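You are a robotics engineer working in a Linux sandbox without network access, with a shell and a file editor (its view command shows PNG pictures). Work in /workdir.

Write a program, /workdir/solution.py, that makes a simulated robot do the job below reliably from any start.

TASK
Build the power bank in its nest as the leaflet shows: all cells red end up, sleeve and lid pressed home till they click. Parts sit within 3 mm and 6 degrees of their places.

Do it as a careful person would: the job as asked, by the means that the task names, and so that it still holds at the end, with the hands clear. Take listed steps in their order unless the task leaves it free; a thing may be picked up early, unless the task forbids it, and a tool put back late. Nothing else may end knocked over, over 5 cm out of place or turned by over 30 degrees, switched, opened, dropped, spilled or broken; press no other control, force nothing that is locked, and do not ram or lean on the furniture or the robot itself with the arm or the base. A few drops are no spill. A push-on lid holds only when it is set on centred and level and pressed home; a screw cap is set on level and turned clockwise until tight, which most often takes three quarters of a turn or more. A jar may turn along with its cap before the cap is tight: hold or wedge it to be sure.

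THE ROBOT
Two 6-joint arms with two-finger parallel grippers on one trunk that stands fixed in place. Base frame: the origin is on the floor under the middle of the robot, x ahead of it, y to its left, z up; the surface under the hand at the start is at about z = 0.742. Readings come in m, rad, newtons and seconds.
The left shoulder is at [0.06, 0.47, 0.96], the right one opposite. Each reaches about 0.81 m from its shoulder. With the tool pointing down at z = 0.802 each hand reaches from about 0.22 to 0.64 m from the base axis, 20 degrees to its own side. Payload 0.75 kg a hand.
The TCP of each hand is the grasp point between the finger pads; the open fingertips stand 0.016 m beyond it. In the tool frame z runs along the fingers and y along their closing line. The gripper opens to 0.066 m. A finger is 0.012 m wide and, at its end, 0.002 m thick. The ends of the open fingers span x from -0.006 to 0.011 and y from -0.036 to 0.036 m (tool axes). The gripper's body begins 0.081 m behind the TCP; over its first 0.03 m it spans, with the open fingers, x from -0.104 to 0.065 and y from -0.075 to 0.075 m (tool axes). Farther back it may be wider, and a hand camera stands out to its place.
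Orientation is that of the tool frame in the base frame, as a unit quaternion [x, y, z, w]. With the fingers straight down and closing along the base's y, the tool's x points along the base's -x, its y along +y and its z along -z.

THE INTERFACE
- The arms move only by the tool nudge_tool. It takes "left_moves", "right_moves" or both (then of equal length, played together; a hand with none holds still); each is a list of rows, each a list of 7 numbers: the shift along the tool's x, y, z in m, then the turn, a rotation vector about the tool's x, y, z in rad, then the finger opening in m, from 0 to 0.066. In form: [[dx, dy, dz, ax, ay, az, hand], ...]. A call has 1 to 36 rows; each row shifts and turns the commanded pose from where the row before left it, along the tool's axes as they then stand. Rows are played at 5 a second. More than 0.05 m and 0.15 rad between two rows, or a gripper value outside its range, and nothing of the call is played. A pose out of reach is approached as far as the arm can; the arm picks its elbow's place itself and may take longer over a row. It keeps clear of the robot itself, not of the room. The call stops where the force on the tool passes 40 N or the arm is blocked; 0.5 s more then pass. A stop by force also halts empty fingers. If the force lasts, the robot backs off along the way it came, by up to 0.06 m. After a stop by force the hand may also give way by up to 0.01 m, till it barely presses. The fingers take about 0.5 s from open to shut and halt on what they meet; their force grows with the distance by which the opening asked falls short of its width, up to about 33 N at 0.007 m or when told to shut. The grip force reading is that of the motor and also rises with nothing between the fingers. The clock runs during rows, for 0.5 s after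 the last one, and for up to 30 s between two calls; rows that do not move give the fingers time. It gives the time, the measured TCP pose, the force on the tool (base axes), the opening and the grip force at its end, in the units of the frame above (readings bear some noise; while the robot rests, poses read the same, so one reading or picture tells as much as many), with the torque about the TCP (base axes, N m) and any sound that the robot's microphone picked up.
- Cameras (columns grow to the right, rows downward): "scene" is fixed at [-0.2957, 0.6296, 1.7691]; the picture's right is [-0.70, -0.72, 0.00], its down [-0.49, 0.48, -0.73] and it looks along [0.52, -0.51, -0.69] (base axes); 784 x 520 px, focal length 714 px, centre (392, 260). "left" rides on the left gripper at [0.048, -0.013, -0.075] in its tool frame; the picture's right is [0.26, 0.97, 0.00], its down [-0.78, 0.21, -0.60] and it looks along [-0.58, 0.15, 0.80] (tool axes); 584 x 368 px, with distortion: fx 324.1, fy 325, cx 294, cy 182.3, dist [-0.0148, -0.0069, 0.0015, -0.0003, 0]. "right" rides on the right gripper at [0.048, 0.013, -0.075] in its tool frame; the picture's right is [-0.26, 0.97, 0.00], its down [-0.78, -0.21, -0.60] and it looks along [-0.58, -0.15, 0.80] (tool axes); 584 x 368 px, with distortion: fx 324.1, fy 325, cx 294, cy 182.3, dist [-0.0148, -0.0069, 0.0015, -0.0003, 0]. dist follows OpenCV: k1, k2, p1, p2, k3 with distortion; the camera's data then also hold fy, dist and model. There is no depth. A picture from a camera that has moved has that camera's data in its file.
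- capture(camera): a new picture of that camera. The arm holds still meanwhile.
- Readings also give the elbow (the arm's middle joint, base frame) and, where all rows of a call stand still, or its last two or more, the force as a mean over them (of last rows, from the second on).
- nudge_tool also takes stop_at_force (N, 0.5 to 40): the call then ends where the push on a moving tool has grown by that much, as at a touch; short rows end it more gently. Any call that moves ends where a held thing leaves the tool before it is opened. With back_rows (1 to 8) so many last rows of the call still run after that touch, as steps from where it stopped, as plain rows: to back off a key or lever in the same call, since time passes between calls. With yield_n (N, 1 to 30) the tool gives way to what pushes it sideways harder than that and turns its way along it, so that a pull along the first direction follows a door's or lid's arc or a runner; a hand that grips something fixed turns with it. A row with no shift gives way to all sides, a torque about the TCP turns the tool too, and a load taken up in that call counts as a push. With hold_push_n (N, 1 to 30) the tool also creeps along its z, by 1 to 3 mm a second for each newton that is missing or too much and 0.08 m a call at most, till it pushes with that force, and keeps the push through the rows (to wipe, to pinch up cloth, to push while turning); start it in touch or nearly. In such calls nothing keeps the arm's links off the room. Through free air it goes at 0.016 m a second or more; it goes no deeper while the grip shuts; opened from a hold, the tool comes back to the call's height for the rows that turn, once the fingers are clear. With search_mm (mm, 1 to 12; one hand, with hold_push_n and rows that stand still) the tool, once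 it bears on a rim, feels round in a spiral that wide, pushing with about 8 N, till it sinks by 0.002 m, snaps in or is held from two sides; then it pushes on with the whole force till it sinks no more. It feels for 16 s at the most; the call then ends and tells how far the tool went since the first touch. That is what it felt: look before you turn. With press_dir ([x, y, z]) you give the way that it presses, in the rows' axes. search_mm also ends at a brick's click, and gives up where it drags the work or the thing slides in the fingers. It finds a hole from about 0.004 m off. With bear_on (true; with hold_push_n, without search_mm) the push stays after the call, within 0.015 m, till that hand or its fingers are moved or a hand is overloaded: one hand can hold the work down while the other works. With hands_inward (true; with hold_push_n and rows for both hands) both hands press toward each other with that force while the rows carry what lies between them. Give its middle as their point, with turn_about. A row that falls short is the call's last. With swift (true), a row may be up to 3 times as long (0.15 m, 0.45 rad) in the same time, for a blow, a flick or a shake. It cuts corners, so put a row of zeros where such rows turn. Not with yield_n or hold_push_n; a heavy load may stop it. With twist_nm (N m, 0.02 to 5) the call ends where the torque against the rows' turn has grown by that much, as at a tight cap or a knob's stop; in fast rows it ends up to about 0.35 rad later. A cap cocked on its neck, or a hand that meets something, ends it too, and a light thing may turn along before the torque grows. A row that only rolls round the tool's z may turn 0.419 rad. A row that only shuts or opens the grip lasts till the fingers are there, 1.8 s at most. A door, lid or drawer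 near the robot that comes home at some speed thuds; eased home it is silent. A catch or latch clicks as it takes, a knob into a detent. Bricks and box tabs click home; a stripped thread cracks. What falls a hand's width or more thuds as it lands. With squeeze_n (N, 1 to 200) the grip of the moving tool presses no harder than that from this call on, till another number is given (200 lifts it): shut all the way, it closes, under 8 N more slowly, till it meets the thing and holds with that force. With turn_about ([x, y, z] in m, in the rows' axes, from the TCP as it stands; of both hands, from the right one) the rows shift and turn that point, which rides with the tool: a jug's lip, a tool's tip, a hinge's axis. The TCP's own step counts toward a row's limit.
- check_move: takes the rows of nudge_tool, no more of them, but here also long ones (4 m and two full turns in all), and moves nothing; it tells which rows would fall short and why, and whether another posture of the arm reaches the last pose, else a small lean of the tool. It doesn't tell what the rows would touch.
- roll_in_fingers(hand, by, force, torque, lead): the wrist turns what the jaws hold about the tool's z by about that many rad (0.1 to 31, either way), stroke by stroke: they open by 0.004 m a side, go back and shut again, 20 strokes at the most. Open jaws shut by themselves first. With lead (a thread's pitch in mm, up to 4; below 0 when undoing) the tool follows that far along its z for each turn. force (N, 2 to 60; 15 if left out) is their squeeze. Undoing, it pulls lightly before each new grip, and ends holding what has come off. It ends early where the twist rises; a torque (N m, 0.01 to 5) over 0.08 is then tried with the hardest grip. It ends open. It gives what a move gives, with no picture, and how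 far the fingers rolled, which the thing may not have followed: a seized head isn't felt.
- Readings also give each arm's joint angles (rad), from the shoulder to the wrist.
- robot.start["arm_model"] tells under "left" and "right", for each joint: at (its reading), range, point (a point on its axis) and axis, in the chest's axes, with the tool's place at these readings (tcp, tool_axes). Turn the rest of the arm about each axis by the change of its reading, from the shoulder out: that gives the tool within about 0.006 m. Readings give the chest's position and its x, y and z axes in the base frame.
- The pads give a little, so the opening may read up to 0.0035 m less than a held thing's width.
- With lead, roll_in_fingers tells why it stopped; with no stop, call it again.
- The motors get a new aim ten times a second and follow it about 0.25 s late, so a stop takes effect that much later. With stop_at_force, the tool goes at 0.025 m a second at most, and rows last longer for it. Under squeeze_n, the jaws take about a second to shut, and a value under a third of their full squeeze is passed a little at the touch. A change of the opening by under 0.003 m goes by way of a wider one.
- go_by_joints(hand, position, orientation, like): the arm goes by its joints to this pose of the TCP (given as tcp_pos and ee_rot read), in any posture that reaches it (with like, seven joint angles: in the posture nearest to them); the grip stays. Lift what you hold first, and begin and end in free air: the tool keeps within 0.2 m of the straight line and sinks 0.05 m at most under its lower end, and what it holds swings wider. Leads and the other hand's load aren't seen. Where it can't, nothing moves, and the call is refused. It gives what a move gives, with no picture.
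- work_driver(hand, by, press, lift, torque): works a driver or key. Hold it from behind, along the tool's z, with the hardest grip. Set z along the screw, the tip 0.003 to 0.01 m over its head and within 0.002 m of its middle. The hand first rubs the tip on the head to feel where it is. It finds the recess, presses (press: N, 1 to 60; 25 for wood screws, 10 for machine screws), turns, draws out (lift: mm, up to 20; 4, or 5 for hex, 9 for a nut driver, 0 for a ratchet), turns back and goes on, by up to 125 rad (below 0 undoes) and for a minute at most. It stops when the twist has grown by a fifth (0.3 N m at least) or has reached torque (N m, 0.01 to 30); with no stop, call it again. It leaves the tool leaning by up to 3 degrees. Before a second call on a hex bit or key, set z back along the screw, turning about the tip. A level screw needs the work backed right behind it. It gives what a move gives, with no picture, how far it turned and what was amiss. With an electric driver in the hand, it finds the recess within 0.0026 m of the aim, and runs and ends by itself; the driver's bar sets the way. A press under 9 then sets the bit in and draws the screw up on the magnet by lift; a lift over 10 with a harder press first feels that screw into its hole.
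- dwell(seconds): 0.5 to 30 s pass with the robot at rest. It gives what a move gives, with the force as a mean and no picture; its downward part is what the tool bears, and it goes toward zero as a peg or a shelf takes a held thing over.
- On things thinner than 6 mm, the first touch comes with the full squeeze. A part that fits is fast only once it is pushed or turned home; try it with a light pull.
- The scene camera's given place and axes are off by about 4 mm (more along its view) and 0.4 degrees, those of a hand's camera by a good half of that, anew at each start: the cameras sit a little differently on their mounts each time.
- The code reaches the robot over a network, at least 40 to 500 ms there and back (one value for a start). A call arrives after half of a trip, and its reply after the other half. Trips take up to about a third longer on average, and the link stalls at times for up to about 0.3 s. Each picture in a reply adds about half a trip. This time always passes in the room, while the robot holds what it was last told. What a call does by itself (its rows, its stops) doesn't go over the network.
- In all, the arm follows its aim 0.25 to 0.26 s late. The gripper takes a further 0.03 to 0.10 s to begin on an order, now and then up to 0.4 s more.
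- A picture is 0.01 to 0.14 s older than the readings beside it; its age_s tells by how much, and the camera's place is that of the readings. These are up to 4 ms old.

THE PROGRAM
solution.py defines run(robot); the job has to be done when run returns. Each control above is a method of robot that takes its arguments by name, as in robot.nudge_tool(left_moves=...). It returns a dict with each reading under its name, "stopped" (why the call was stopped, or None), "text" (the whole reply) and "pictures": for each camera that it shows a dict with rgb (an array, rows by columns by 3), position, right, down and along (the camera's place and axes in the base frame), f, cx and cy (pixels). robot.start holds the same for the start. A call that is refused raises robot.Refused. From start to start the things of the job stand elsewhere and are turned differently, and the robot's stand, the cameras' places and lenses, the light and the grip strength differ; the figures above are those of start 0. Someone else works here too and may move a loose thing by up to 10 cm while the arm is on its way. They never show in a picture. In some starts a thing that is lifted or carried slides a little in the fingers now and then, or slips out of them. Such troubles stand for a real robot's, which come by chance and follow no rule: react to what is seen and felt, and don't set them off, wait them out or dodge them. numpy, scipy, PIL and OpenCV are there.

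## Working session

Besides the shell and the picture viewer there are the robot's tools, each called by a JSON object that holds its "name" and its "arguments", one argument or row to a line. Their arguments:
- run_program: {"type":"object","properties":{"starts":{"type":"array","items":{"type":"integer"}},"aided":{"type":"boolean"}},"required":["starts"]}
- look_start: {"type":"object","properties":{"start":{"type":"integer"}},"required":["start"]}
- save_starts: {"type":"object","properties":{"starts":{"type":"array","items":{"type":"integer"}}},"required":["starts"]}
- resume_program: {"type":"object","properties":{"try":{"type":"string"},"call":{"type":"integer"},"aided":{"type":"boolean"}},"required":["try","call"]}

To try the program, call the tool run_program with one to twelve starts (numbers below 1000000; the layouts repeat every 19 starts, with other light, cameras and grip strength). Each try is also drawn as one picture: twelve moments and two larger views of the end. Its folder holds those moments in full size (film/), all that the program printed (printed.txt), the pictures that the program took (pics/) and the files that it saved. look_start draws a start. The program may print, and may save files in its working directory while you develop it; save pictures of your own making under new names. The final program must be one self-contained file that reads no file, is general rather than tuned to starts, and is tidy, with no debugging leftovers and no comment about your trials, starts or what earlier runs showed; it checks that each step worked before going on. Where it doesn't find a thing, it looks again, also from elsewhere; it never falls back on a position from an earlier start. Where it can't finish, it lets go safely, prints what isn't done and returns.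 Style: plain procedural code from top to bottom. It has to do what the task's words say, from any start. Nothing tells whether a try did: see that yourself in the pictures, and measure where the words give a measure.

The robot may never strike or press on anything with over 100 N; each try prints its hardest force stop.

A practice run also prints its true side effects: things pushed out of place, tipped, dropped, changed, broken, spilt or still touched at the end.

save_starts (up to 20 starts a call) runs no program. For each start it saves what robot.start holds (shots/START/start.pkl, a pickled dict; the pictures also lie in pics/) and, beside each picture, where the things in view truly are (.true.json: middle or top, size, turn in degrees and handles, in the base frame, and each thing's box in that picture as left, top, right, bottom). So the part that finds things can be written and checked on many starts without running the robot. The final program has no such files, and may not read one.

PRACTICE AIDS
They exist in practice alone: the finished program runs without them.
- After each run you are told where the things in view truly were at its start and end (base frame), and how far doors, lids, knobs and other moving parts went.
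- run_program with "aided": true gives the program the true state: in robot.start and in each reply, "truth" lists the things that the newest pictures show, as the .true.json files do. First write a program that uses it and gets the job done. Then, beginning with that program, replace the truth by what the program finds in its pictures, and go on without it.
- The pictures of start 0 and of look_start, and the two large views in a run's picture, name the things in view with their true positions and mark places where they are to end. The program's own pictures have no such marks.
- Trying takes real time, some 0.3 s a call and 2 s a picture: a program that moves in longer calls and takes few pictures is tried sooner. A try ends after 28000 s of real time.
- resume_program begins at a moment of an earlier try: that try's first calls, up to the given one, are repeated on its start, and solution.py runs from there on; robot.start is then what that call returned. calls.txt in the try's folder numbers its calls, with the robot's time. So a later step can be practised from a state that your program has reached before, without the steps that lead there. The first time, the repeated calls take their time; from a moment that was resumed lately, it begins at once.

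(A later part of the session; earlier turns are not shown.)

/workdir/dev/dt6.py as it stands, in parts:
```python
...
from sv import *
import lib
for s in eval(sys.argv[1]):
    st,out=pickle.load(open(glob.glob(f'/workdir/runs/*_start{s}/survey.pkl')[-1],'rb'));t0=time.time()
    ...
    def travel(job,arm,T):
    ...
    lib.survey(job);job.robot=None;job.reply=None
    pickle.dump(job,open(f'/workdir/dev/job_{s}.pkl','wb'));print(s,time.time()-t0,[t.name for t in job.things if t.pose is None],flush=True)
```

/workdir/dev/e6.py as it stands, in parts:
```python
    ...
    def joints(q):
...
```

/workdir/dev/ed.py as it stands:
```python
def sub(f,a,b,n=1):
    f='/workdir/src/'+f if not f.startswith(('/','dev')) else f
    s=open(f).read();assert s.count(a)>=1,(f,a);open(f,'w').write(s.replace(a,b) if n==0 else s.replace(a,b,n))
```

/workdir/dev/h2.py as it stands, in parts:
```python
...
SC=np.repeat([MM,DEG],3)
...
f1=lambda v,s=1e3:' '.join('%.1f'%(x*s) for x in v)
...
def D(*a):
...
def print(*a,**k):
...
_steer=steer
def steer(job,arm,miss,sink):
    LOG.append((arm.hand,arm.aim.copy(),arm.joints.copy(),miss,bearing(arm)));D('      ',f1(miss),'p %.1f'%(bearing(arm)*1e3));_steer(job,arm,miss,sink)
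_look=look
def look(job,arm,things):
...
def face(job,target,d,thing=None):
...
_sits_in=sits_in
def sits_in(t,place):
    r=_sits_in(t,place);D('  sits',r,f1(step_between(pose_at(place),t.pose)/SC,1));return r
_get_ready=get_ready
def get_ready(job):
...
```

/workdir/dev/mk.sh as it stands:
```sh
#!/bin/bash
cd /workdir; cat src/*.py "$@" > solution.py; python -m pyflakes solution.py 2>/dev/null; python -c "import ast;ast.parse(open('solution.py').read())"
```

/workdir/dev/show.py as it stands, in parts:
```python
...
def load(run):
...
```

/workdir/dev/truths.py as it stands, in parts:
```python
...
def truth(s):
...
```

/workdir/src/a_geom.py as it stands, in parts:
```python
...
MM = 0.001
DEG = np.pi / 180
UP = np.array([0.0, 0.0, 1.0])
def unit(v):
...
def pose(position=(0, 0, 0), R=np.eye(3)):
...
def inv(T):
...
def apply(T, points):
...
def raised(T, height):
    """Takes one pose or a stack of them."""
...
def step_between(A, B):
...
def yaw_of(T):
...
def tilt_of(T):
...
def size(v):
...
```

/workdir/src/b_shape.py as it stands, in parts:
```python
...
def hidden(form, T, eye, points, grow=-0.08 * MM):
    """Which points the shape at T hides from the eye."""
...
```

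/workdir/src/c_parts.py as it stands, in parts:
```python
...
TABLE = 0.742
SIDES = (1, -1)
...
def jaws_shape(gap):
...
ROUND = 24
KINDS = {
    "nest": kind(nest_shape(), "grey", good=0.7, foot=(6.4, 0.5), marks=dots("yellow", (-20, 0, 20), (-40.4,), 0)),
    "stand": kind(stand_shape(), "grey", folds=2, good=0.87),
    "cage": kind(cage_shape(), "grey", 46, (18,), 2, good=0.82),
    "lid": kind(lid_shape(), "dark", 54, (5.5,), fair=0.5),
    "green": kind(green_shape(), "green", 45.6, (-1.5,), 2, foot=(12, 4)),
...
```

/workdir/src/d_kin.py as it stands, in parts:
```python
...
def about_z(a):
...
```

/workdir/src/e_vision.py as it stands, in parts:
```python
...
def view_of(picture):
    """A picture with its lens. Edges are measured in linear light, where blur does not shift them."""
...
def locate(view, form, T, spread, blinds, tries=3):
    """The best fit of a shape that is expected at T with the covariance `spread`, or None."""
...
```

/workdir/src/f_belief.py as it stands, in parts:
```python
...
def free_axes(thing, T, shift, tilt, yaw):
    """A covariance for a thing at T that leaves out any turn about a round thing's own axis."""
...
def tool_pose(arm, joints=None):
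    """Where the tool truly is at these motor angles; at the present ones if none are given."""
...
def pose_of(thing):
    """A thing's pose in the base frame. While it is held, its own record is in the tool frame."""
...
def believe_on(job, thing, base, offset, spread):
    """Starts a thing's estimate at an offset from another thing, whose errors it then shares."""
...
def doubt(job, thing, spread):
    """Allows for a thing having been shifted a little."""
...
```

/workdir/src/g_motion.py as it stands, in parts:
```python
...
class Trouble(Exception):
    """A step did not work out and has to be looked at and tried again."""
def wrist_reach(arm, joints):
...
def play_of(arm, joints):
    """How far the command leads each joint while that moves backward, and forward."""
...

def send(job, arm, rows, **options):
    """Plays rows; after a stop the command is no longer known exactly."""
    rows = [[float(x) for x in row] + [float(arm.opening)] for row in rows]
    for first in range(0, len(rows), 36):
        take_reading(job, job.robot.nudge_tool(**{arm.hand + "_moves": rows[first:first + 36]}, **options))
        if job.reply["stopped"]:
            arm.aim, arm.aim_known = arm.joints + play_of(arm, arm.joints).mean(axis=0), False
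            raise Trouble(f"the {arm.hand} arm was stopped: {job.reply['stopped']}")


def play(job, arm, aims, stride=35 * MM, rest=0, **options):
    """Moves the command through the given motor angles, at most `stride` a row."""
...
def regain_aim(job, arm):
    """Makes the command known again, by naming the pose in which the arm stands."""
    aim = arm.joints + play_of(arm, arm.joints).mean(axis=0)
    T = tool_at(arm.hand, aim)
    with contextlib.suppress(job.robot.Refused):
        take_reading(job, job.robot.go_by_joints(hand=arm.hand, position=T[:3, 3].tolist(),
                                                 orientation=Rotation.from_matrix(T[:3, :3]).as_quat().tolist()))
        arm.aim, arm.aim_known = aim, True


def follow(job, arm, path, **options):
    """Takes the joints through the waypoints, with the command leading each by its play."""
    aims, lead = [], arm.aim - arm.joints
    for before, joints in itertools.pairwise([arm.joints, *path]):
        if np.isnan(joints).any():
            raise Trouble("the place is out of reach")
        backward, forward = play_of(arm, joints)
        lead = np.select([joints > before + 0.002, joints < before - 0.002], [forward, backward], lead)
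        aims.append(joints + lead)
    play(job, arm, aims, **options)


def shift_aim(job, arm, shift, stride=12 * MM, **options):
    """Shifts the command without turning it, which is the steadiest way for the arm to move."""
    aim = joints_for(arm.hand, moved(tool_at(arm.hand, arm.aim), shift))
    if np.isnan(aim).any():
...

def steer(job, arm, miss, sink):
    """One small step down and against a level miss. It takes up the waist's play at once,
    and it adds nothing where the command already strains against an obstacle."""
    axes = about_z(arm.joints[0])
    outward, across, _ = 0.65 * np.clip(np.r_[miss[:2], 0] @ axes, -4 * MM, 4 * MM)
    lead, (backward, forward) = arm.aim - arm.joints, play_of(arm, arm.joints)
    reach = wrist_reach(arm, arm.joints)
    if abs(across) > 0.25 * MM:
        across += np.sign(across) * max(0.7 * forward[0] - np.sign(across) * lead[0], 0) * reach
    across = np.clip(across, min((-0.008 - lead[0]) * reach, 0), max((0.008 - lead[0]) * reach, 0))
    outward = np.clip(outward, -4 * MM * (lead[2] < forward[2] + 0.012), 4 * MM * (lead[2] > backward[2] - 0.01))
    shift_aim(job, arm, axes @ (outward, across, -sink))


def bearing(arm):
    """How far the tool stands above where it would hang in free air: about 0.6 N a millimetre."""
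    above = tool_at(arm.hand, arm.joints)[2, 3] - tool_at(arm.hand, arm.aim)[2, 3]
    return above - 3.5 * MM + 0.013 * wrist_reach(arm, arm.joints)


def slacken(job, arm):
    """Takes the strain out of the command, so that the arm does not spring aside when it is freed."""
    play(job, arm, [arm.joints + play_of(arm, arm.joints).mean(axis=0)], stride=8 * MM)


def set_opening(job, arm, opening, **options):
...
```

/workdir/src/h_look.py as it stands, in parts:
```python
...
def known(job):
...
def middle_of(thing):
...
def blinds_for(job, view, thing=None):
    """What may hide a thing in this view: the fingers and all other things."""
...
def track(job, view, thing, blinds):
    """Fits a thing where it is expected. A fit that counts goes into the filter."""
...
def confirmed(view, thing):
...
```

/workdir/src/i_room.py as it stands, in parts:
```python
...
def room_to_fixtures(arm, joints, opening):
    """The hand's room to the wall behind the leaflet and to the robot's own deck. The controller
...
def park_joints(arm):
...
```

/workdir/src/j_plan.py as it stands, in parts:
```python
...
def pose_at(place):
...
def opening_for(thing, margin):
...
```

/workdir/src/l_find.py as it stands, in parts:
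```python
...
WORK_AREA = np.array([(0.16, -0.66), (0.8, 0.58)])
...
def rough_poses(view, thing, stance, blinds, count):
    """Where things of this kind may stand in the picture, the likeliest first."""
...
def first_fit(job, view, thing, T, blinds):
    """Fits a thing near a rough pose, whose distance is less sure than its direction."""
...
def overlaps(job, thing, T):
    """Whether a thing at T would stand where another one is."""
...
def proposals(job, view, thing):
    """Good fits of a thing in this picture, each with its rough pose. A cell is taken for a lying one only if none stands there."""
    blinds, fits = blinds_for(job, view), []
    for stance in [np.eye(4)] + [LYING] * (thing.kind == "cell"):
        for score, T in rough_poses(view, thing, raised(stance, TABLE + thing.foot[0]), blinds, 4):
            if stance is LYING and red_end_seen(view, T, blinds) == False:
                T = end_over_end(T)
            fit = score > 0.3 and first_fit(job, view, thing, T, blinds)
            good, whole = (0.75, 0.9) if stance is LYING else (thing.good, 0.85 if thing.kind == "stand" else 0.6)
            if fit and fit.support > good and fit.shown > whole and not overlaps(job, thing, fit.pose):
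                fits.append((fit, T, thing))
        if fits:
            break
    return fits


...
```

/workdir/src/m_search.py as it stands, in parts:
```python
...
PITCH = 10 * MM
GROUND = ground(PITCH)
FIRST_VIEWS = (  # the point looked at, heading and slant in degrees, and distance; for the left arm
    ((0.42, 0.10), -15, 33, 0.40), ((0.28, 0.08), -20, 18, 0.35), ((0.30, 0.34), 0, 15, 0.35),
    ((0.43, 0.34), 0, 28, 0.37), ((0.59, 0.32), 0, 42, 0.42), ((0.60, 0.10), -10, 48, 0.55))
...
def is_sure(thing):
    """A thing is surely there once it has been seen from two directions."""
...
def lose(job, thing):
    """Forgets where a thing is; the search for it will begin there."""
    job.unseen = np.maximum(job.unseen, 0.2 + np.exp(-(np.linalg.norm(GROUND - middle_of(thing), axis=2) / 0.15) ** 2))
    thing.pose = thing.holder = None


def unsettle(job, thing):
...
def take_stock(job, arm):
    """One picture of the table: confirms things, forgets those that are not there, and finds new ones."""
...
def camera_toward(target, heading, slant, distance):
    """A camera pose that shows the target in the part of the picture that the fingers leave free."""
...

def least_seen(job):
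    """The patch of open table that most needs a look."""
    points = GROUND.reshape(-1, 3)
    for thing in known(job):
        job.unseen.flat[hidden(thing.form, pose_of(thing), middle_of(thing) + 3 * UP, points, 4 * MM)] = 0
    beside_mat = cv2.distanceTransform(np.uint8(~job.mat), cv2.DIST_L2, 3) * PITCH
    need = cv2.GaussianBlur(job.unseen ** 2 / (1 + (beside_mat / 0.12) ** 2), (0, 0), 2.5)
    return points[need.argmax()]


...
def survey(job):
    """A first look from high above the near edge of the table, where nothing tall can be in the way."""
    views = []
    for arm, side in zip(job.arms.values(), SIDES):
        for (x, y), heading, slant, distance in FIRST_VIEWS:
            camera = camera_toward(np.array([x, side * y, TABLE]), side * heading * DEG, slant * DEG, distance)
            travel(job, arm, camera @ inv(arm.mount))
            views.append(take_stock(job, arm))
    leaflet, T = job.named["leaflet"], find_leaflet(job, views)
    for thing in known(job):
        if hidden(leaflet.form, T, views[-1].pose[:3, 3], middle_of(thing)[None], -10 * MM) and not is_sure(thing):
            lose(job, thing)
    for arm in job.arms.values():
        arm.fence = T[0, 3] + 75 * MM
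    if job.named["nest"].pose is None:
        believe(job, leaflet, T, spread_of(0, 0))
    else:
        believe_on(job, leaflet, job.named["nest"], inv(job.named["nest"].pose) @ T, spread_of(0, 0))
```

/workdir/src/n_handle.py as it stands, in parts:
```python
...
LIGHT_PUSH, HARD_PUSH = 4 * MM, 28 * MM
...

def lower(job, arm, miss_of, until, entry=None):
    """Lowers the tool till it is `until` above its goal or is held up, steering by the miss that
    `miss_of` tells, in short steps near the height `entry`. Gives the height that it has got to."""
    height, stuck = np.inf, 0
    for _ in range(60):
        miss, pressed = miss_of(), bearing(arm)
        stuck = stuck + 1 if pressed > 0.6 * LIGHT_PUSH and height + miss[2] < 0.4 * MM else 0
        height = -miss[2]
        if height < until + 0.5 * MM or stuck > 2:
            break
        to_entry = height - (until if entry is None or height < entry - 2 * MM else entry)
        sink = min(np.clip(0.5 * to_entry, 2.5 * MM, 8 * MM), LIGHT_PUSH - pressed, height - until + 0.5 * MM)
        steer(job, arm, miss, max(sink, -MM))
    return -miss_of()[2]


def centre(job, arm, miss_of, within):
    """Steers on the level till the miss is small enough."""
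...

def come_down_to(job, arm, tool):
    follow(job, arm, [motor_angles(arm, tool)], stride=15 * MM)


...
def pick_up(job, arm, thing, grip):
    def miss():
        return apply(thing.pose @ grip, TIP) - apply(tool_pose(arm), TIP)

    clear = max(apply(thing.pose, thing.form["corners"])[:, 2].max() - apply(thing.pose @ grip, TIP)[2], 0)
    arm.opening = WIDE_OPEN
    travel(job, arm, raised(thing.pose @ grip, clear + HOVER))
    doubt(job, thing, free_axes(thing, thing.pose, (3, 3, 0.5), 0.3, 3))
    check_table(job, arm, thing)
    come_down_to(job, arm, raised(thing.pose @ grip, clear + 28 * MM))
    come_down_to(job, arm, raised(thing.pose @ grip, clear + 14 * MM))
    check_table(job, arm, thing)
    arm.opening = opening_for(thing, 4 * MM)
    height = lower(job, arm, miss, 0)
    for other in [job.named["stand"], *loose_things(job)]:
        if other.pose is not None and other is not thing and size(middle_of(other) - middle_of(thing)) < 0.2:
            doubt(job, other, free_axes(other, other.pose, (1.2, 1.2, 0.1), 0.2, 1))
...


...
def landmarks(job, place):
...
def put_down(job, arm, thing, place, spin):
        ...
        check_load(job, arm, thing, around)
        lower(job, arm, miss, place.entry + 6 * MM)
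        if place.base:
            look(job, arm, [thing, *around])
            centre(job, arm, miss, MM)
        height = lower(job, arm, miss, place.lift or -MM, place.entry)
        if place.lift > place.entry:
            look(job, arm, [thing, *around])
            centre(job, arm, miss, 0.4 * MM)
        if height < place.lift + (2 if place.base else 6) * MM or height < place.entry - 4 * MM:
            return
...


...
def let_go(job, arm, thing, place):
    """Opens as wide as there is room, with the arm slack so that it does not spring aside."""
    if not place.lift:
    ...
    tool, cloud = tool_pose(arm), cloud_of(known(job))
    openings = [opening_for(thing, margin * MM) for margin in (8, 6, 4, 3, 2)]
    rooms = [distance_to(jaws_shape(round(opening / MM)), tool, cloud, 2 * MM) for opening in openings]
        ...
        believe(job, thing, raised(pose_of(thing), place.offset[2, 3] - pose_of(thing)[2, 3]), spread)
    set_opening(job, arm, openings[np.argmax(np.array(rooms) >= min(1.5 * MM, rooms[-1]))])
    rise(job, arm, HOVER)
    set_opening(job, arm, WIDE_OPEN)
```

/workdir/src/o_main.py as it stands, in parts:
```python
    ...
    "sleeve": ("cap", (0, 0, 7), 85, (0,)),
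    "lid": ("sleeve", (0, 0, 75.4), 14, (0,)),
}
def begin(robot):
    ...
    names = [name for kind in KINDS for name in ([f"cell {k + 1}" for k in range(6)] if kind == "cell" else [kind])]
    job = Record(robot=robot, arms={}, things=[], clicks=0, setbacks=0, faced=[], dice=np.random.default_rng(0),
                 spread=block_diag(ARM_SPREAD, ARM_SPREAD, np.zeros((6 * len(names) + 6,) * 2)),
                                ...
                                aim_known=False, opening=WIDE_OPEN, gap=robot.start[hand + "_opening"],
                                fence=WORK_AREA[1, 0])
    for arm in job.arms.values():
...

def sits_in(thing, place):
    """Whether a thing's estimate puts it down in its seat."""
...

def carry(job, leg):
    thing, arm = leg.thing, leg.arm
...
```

```bash
cd /workdir && python - <<'E'
import sys;sys.path.insert(0,'dev')
from ed import sub
sub('g_motion.py','''        if job.reply["stopped"]:
            arm.aim, arm.aim_known = arm.joints + play_of(arm, arm.joints).mean(axis=0), False
            raise Trouble(f"the {arm.hand} arm was stopped: {job.reply['stopped']}")
''','''        if job.reply["stopped"] or "out of reach" in job.reply["text"]:
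            lose_aim(arm, job.reply["stopped"] or "out of reach")
''')
sub('g_motion.py','''def send(job, arm, rows, **options):
    """Plays rows; after a stop the command is no longer known exactly."""
''','''def slack_aim(arm):
    return arm.joints + play_of(arm, arm.joints).mean(axis=0)


def lose_aim(arm, why):
    """After a stop, or a move that fell short, the command is no longer known exactly."""
    arm.aim, arm.aim_known = slack_aim(arm), False
    raise Trouble(f"the {arm.hand} arm did not get there ({why})")


def send(job, arm, rows, **options):
''')
sub('g_motion.py','    aim = arm.joints + play_of(arm, arm.joints).mean(axis=0)\n    T =','    aim = slack_aim(arm)\n    T =')
sub('g_motion.py','[arm.joints + play_of(arm, arm.joints).mean(axis=0)], stride','[slack_aim(arm)], stride')
sub('g_motion.py','''    play(job, arm, aims, **options)


def shift_aim''','''    play(job, arm, aims, **options)
    if path and np.abs(arm.joints - path[-1]).max() > 0.06:
        lose_aim(arm, "it stands off its aim")


def shift_aim''')
s=open('src/g_motion.py').read()
a=s.index('def steer(');b=s.index('def bearing(')
s=s[:a]+'''def steer(job, arm, miss, sink, free=False):
    """One small step down and against a level miss. It takes up the waist's play at once, and it adds
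    nothing where the command already strains. In `free` air only friction holds, so it may strain more."""
    axes, start = about_z(arm.joints[0]), tool_pose(arm)[:3, 3]
    gain, strain = 1.3 if free and arm.sticks else 0.65, 2.2 if free else 1
    outward, across, _ = gain * np.clip(np.r_[miss[:2], 0] @ axes, -3 * MM, 3 * MM)
    lead, (backward, forward) = arm.aim - arm.joints, play_of(arm, arm.joints)
    reach = wrist_reach(arm, arm.joints)
    if abs(across) > 0.25 * MM:
        across += np.sign(across) * max(0.7 * forward[0] - np.sign(across) * lead[0], 0) * reach
    across = np.clip(across, min((-0.008 * strain - lead[0]) * reach, 0), max((0.008 * strain - lead[0]) * reach, 0))
    if not backward[2] - 0.01 * strain < lead[2] and outward > 0 or lead[2] > forward[2] + 0.012 * strain and outward < 0:
        outward = 0
    shift_aim(job, arm, axes @ (outward, across, -sink))
    arm.sticks = abs((tool_pose(arm)[:2, 3] - start[:2]) @ unit(miss[:2])) < 0.15 * size(miss[:2])


'''+s[b:]
s=s.replace('''    if not backward[2] - 0.01 * strain < lead[2] and outward > 0 or lead[2] > forward[2] + 0.012 * strain and outward < 0:
        outward = 0
''','''    if lead[2] < backward[2] - 0.01 * strain if outward > 0 else lead[2] > forward[2] + 0.012 * strain:
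        outward = 0
''')
s=s.replace('''    """How far the tool stands above where it would hang in free air: about 0.6 N a millimetre."""''','''    """How far the tool stands above where it would hang in free air: about 0.6 N a millimetre."""''')
open('src/g_motion.py','w').write(s)

s=open('src/n_handle.py').read()
a=s.index('def lower(');b=s.index('def come_down_to(')
s=s[:a]+'''def lower(job, arm, miss_of, until, entry=-np.inf, within=0.9 * MM):
    """Lowers the tool till it is `until` above its goal or is held up, steering by the miss that
    `miss_of` tells. Above the height `entry` it is in free air, and goes no lower till the
    level miss is small enough for the height that is left. Gives the height that it has got to."""
    height, stuck, waits = -miss_of()[2], 0, 0
    for _ in range(80):
        miss = miss_of()
        sunk, height = height + miss[2], -miss[2]
        free = height > entry
        if free and sunk > MM:
            arm.drag = np.clip(bearing(arm), 0, 8 * MM)
        pressed = bearing(arm) - arm.drag
        stuck = stuck + 1 if pressed > 0.6 * LIGHT_PUSH and sunk < 0.4 * MM else 0
        to_go = height - (max(entry, until) if height > entry - 2 * MM else until)
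        wait = free and waits < 14 and size(miss[:2]) > within + np.clip(0.2 * (to_go - 3 * MM), 0, 2.5 * MM)
        if stuck > 3 or height < until + 0.5 * MM and not wait:
            break
        sink = min(np.clip(0.5 * to_go, 2.5 * MM, 8 * MM), height - until + 0.5 * MM) * (not wait)
        steer(job, arm, miss, max(min(sink, LIGHT_PUSH * (1 + free) - pressed), -MM), free)
        waits += wait
    return -miss_of()[2]


'''+s[b:]
open('src/n_handle.py','w').write(s)
sub('n_handle.py','''        lower(job, arm, miss, place.entry + 6 * MM)
        if place.base:
            look(job, arm, [thing, *around])
            centre(job, arm, miss, MM)
        height = lower(job, arm, miss, place.lift or -MM, place.entry)
        if place.lift > place.entry:
            look(job, arm, [thing, *around])
            centre(job, arm, miss, 0.4 * MM)
''','''        if place.base:
            lower(job, arm, miss, max(place.entry + 6 * MM, place.lift + 3 * MM), within=1.5 * MM)
            look(job, arm, [thing, *around])
        height = lower(job, arm, miss, place.lift or -MM, place.entry, 0.9 * MM if place.base else 5 * MM)
        if place.lift > place.entry:
            look(job, arm, [thing, *around])
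            height = lower(job, arm, miss, place.lift, place.entry, 0.4 * MM)
''')
sub('n_handle.py','height = lower(job, arm, miss, 0)','height = lower(job, arm, miss, 0, within=1.2 * MM)')
sub('n_handle.py','''    """Opens as wide as there is room, with the arm slack so that it does not spring aside."""''','''    """Eases the grip, then opens as wide as there is room, with the arm slack so that it does not spring aside."""''')
sub('n_handle.py','''    set_opening(job, arm, openings[np.argmax(np.array(rooms) >= min(1.5 * MM, rooms[-1]))])
''','''    send(job, arm, np.zeros((2, 6)), squeeze_n=3)
    set_opening(job, arm, opening_for(thing, 1.5 * MM))
    opening = openings[np.argmax(np.array(rooms) >= min(1.5 * MM, rooms[-1]))]
    if opening > arm.opening + 3 * MM:
        set_opening(job, arm, opening)
''')
sub('n_handle.py','for margin in (8, 6, 4, 3, 2)]','for margin in (8, 6, 4.5, 3.2, 1.5)]')
sub('o_main.py','75.4), 14, (0,))','75.4), 7, (0,))')
sub('o_main.py','fence=WORK_AREA[1, 0])','fence=WORK_AREA[1, 0], sticks=False, drag=0)')
s=open('src/o_main.py').read()
a=s.index('def sits_in(');b=s.index('def carry(')
s=s[:a]+'''def sits_in(thing, T, place):
    """Whether a thing at T is down in its seat."""
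    local = inv(pose_at(place)) @ T
    height, tilt = (5 * MM, 6 * DEG) if thing.kind == "cell" else (2 * MM, (7 if thing.folds == ROUND else 2.5) * DEG)
    middle = apply(local, thing.form["middle"]) - thing.form["middle"]
    return size(middle[:2]) < 2.5 * MM and middle[2] < height and tilt_of(local) < tilt


def inspect(job, arm, thing, place):
    """Makes sure that a thing sits in its seat: it has to fit the picture there about as well as
    anywhere near. If in doubt, it is looked at from a second and a third side."""
    snug = free_axes(thing, pose_at(place), (0.6, 0.6, 0.3), 0.3, 0.8)
    for _ in range(3):
        view = look(job, arm, [*landmarks(job, place), thing])
        blinds, free_fit = blinds_for(job, view, thing), view.fits[thing.name]
        fits = (free_fit, locate(view, thing.form, pose_at(place), 2 * snug, blinds))
        if thing.built or confirmed(view, thing) and any(
                fit.support > free_fit.support - 0.04 and sits_in(thing, fit.pose, place) for fit in filter(None, fits)):
            believe_on(job, thing, place.base, place.offset, snug)
            track(job, view, thing, blinds)
            thing.built = True
            return
        doubt(job, thing, free_axes(thing, thing.pose, 1.5, 2, 2))
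        arm = face(job, middle_of(thing) + thing.form["middle"][2] * UP, 0.17 + thing.form["radius"], thing) or arm
    raise Trouble(f"the {thing.kind} does not sit in its place")


'''+s[b:]
open('src/o_main.py','w').write(s)
sub('dev/h2.py','''def steer(job,arm,miss,sink):''','''def steer(job,arm,miss,sink,free=False):''')
sub('dev/h2.py',"""'p %.1f'%(bearing(arm)*1e3));_steer(job,arm,miss,sink)""","""'p %.1f'%(bearing(arm)*1e3),'s %.1f'%(sink*1e3),'F' if free else '',f1((arm.aim-arm.joints)[:3]));_steer(job,arm,miss,sink,free)""")
sub('dev/h2.py','''def sits_in(t,place):
    r=_sits_in(t,place);D('  sits',r,f1(step_between(pose_at(place),t.pose)/SC,1));return r''','''def sits_in(t,T,place):
    r=_sits_in(t,T,place);D('  sits',r,f1(step_between(pose_at(place),T)/SC,1));return r''')
sub('dev/h2.py',"""            return r
        return g""","""            elif 'reach' in r.get('text',''): D('   TEXT',r['text'][:300].replace('\\n',' '))
            return r
        return g""")
E
cat > dev/dt7.py <<'E'
import sys;sys.path.insert(0,'/workdir/dev')
from show import *
def restore_view(job,v):
    v.rgb=cv2.imdecode(v.jpg,1);w=view_of(dict(rgb=v.rgb,right=[1,0,0],down=[0,1,0],along=[0,0,1],position=[0,0,0],f=1,cx=1,cy=1))
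    v.light=w.light;v.evidence={};v.colours={};v.arm=job.arms[v.hand];v.jaws=jaws_shape(round(v.gap/MM));v.arm.joints=v.joints;v.arm.mount=v.mount
    for t in job.things: t.pose=v.poses.get(t.name);t.holder=None
if __name__=='__main__':
  job,LOG,V=load(sys.argv[1])
  for i in eval(sys.argv[2]):
    v=V[i];restore_view(job,v)
    for name in sys.argv[3].split(','):
        th=job.named[name];th.pose=None;bl=blinds_for(job,v)
        for score,T in rough_poses(v,th,raised(np.eye(4),TABLE+th.foot[0]),bl,4):
            f=score>.2 and first_fit(job,v,th,T,bl)
            if f: print(i,name,'%.2f'%score,(f.pose[:3,3]*1e3).round(),'yaw %.0f'%(yaw_of(f.pose)/DEG),'sup %.2f shown %.2f'%(f.support,f.shown))
E
python dev/dt7.py 023_start0 "[0,2,3,4,12,20]" "stand,cell 1"
```

```text
0 stand 0.46 [ 710. -198.  741.] yaw 153 sup 0.40 shown 1.00
0 stand 0.45 [575.  15. 742.] yaw 74 sup 0.27 shown 1.00
0 stand 0.45 [793. -67. 740.] yaw 49 sup 0.34 shown 1.00
0 stand 0.45 [595. -65. 742.] yaw 80 sup 0.30 shown 0.98
0 cell 1 0.78 [388. 220. 744.] yaw 21 sup 0.59 shown 1.00
0 cell 1 0.78 [447. 276. 735.] yaw 24 sup 0.72 shown 1.00
0 cell 1 0.71 [381. 296. 742.] yaw 21 sup 0.61 shown 0.89
0 cell 1 0.69 [385. 258. 743.] yaw 3 sup 0.61 shown 1.00
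2 stand 0.51 [422. 266. 741.] yaw 93 sup 0.88 shown 0.76
2 stand 0.42 [572. 192. 741.] yaw 167 sup 0.37 shown 1.00
2 stand 0.41 [665.  25. 742.] yaw 156 sup 0.51 shown 0.48
2 stand 0.41 [423. 226. 742.] yaw 93 sup 0.79 shown 0.61
2 cell 1 0.85 [487. 307. 741.] yaw 17 sup 0.72 shown 0.99
2 cell 1 0.81 [417. 248. 753.] yaw -3 sup 0.53 shown 1.00
2 cell 1 0.81 [422. 286. 747.] yaw 3 sup 0.56 shown 1.00
3 stand 0.41 [726.  63. 742.] yaw 145 sup 0.33 shown 0.71
3 stand 0.40 [594. 157. 743.] yaw 144 sup 0.34 shown 0.77
3 stand 0.40 [629. 132. 741.] yaw 144 sup 0.37 shown 0.73
3 stand 0.37 [785. 542. 743.] yaw 19 sup 0.17 shown 0.73
3 cell 1 0.60 [423. 242. 744.] yaw -3 sup 0.58 shown 0.53
3 cell 1 0.47 [486. 304. 743.] yaw 21 sup 0.97 shown 0.09
4 stand 0.35 [796. 175. 741.] yaw 166 sup 0.35 shown 1.00
4 stand 0.35 [718. 149. 741.] yaw 166 sup 0.49 shown 0.68
4 stand 0.34 [736. 358. 743.] yaw 93 sup 0.33 shown 0.95
4 stand 0.33 [782. 485. 741.] yaw 22 sup 0.15 shown 0.78
4 cell 1 0.38 [482. 303. 744.] yaw -7 sup 0.83 shown 0.16
12 stand 0.25 [403.  10. 741.] yaw 90 sup 0.24 shown 0.81
12 stand 0.25 [403. -44. 742.] yaw 91 sup 0.30 shown 0.91
12 stand 0.23 [486. 183. 740.] yaw 132 sup 0.19 shown 0.29
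12 stand 0.22 [ 400. -237.  743.] yaw 87 sup 0.72 shown 0.39
12 cell 1 0.86 [311.  69. 743.] yaw 17 sup 0.73 shown 1.00
12 cell 1 0.70 [295. 191. 745.] yaw 10 sup 0.96 shown 0.16
12 cell 1 0.31 [480. 284. 741.] yaw 21 sup 0.86 shown 0.65
20 stand 0.43 [434. -42. 742.] yaw 96 sup 0.31 shown 0.98
20 stand 0.41 [478.  68. 742.] yaw 131 sup 0.38 shown 0.32
20 stand 0.35 [441.  46. 742.] yaw 106 sup 0.32 shown 0.77
20 stand 0.35 [ 424. -158.  743.] yaw 30 sup 0.29 shown 0.52
20 cell 1 0.62 [294. 187. 744.] yaw -3 sup 0.90 shown 0.13
20 cell 1 0.49 [306.  73. 738.] yaw 7 sup 0.49 shown 0.96
```

```bash
cd /workdir && python - <<'E'
import sys;sys.path.insert(0,'dev')
from ed import sub
sub('l_find.py','''    """Good fits of a thing in this picture, each with its rough pose. A cell is taken for a lying one only if none stands there."""
''','''    """Good fits of a thing in this picture, each with its rough pose; those that fall a little short
    are kept as hints. A cell is taken for a lying one only if none stands there."""
''')
sub('l_find.py','''            if fit and fit.support > good and fit.shown > whole and not overlaps(job, thing, fit.pose):
                fits.append((fit, T, thing))
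''','''            if not fit or overlaps(job, thing, fit.pose):
                continue
            promise = fit.support - good + 0.15 * min(fit.shown - whole, 0)
            if fit.support > good and fit.shown > whole:
                fits.append((fit, T, thing))
            elif promise > (-0.05 if thing.kind == "stand" else -0.12) and fit.shown > 0.4:
                job.hints.append(Record(thing=thing, pose=fit.pose, promise=promise + score / 2))
''')
sub('m_search.py','''    thing.pose = thing.holder = None
''','''    thing.pose = thing.holder = None
    job.hints, job.followed = [], []
''')
s=open('src/m_search.py').read()
a=s.index('def least_seen(');b=s.index('    leaflet, T = job.named')
s=s[:a]+'''def within_bounds(job, points):
    """Whether points lie between the robot's deck and the wall, and not at the next workplace."""
    x, y = points[..., 0], points[..., 1]
    return (x > 0.2) & (x < job.arms["left"].fence - 0.02) & (np.abs(y - job.named["leaflet"].pose[1, 3]) < 0.6)


def least_seen(job):
    """The patch of open table that most needs a look; on or near the mat, and rather where no mat showed."""
    points = GROUND.reshape(-1, 3)
    for thing in known(job):
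        job.unseen.flat[hidden(thing.form, pose_of(thing), middle_of(thing) + 3 * UP, points, 4 * MM)] = 0
    beside_mat = cv2.distanceTransform(np.uint8(~job.mat), cv2.DIST_L2, 3) * PITCH
    aside = np.maximum(np.abs(GROUND[..., 1] - job.named["leaflet"].pose[1, 3]) - 0.4, 0)
    need = job.unseen ** 2 * (3 - 2 * job.mat) / (1 + (beside_mat / 0.06) ** 2 + (aside / 0.04) ** 2)
    return points[(cv2.GaussianBlur(need, (0, 0), 2) * within_bounds(job, GROUND)).argmax()]


def best_hint(job):
    """The most promising near miss of a thing that is still missing; each place is looked at twice at most."""
    missing = {thing.kind for thing in job.things if thing.pose is None}
    hints = [hint for hint in job.hints
             if hint.thing.kind in missing and within_bounds(job, hint.pose[:3, 3])
             and sum(size(point - hint.pose[:3, 3]) < 0.04 for point in job.followed) < 2
             and not overlaps(job, hint.thing, hint.pose)]
    return max(hints, key=lambda hint: hint.promise + (hint.thing.kind == "stand"), default=None)


def look_at(job, target, distance, thing=None):
    with contextlib.suppress(Trouble):
        arm = face(job, target, distance, thing)
        if arm:
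            take_stock(job, arm)


def search(job, most=40):
    """Looks round till every thing has been found and seen from two sides, with so many pictures at most.
    The cell stand is only in the way, so it is looked for only where there is a hint of it."""
    for count in range(most):
        thing = next((thing for thing in known(job) if thing.kind in KINDS and not is_sure(thing)), None)
        missing, hint = any(thing.pose is None for thing in job.things if thing.kind != "stand"), best_hint(job)
        if hint and (hint.thing.kind == "stand" or not thing and count % 3 < 2):
            job.followed.append(hint.pose[:3, 3])
            look_at(job, apply(hint.pose, hint.thing.form["middle"]), 0.17 + hint.thing.form["radius"])
        elif thing:
            sightings = len(thing.sightings)
            look_at(job, middle_of(thing), 0.17 + thing.form["radius"], thing)
            if thing.pose is not None and len(thing.sightings) == sightings:
                thing.misses += 0.5
                if thing.misses >= 1.5:
                    lose(job, thing)
        elif missing:
            target = least_seen(job)
            look_at(job, target + 5 * MM * UP, 0.28)
            job.unseen[np.linalg.norm(GROUND - target, axis=2) < 0.04] *= 0.5
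        else:
            return


def survey(job):
    """A first look from high above the near edge of the table, where nothing tall can be in the way."""
    views = []
    for arm, side in zip(job.arms.values(), SIDES):
        for (x, y), heading, slant, distance in FIRST_VIEWS:
            camera = camera_toward(np.array([x, side * y, TABLE]), side * heading * DEG, slant * DEG, distance)
            with contextlib.suppress(Trouble):
                travel(job, arm, camera @ inv(arm.mount))
            views.append(take_stock(job, arm))
'''+s[b:]
open('src/m_search.py','w').write(s)
sub('o_main.py','faced=[], dice','faced=[], hints=[], followed=[],\n                 dice')
sub('dev/dt6.py',"if t.pose is None],flush=True)","""if t.pose is None],flush=True)
    for k in range(6):
        h=best_hint(job)
        if h: job.followed+=[h.pose[:3,3]]*2;print('   ',s,h.thing.kind,(h.pose[:3,3]*1e3).round(),'%.2f'%h.promise,[t[1] for t in truth(s) if t[0]==h.thing.kind][:1])
    job.followed=[];print('   ls',s,least_seen(job),[round(room_to_fixtures(a,park_joints(a),.066),3) for a in job.arms.values()])""")
sub('dev/dt6.py','import lib','import lib\nfrom truths import truth')
E
(OMP_NUM_THREADS=1 python dev/dt6.py "[20,21,22,23,24,26]" & OMP_NUM_THREADS=1 python dev/dt6.py "[27,29,32,33,34,36]"; wait)
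```

```text
20 15.64710545539856 ['sleeve', 'button']
27 18.47943353652954 ['cap']
    20 button [ 223. -184.  742.] 0.20 []
    20 sleeve [ 305. -355.  743.] 0.09 [[0.301, -0.356, 0.781]]
   ls 20 [ 0.2  -0.23  0.74] [np.float64(0.028), np.float64(0.028)]
21 15.62864375114441 []
    27 cap [376. 378. 741.] 0.31 [[0.367, 0.374, 0.749]]
   ls 27 [ 0.23 -0.38  0.74] [np.float64(0.028), np.float64(0.028)]
29 16.785845041275024 ['button']
   ls 21 [ 0.37 -0.46  0.74] [np.float64(0.028), np.float64(0.028)]
22 16.091512441635132 []
    29 button [ 433. -176.  741.] 0.30 [[0.427, -0.173, 0.748]]
   ls 29 [ 0.43 -0.43  0.74] [np.float64(0.028), np.float64(0.028)]
32 13.688824892044067 []
   ls 22 [ 0.42 -0.43  0.74] [np.float64(0.028), np.float64(0.028)]
23 14.303134679794312 ['button']
   ls 32 [ 0.5  -0.49  0.74] [np.float64(0.028), np.float64(0.028)]
33 17.488011360168457 []
    23 button [ 325. -396.  741.] 0.33 [[0.317, -0.395, 0.748]]
   ls 23 [ 0.23 -0.35  0.74] [np.float64(0.028), np.float64(0.028)]
24 15.328133821487427 []
   ls 33 [ 0.23 -0.22  0.74] [np.float64(0.028), np.float64(0.028)]
34 15.388868570327759 []
   ls 24 [0.24 0.23 0.74] [np.float64(0.028), np.float64(0.028)]
26 14.032320499420166 []
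   ls 26 [0.2  0.27 0.74] [np.float64(0.028), np.float64(0.028)]
   ls 34 [ 0.38 -0.06  0.74] [np.float64(0.028), np.float64(0.028)]
36 11.165928840637207 []
   ls 36 [0.55 0.1  0.74] [np.float64(0.028), np.float64(0.028)]
```

```bash
cd /workdir && dev/mk.sh dev/h2.py
```

```text
(no output)
```

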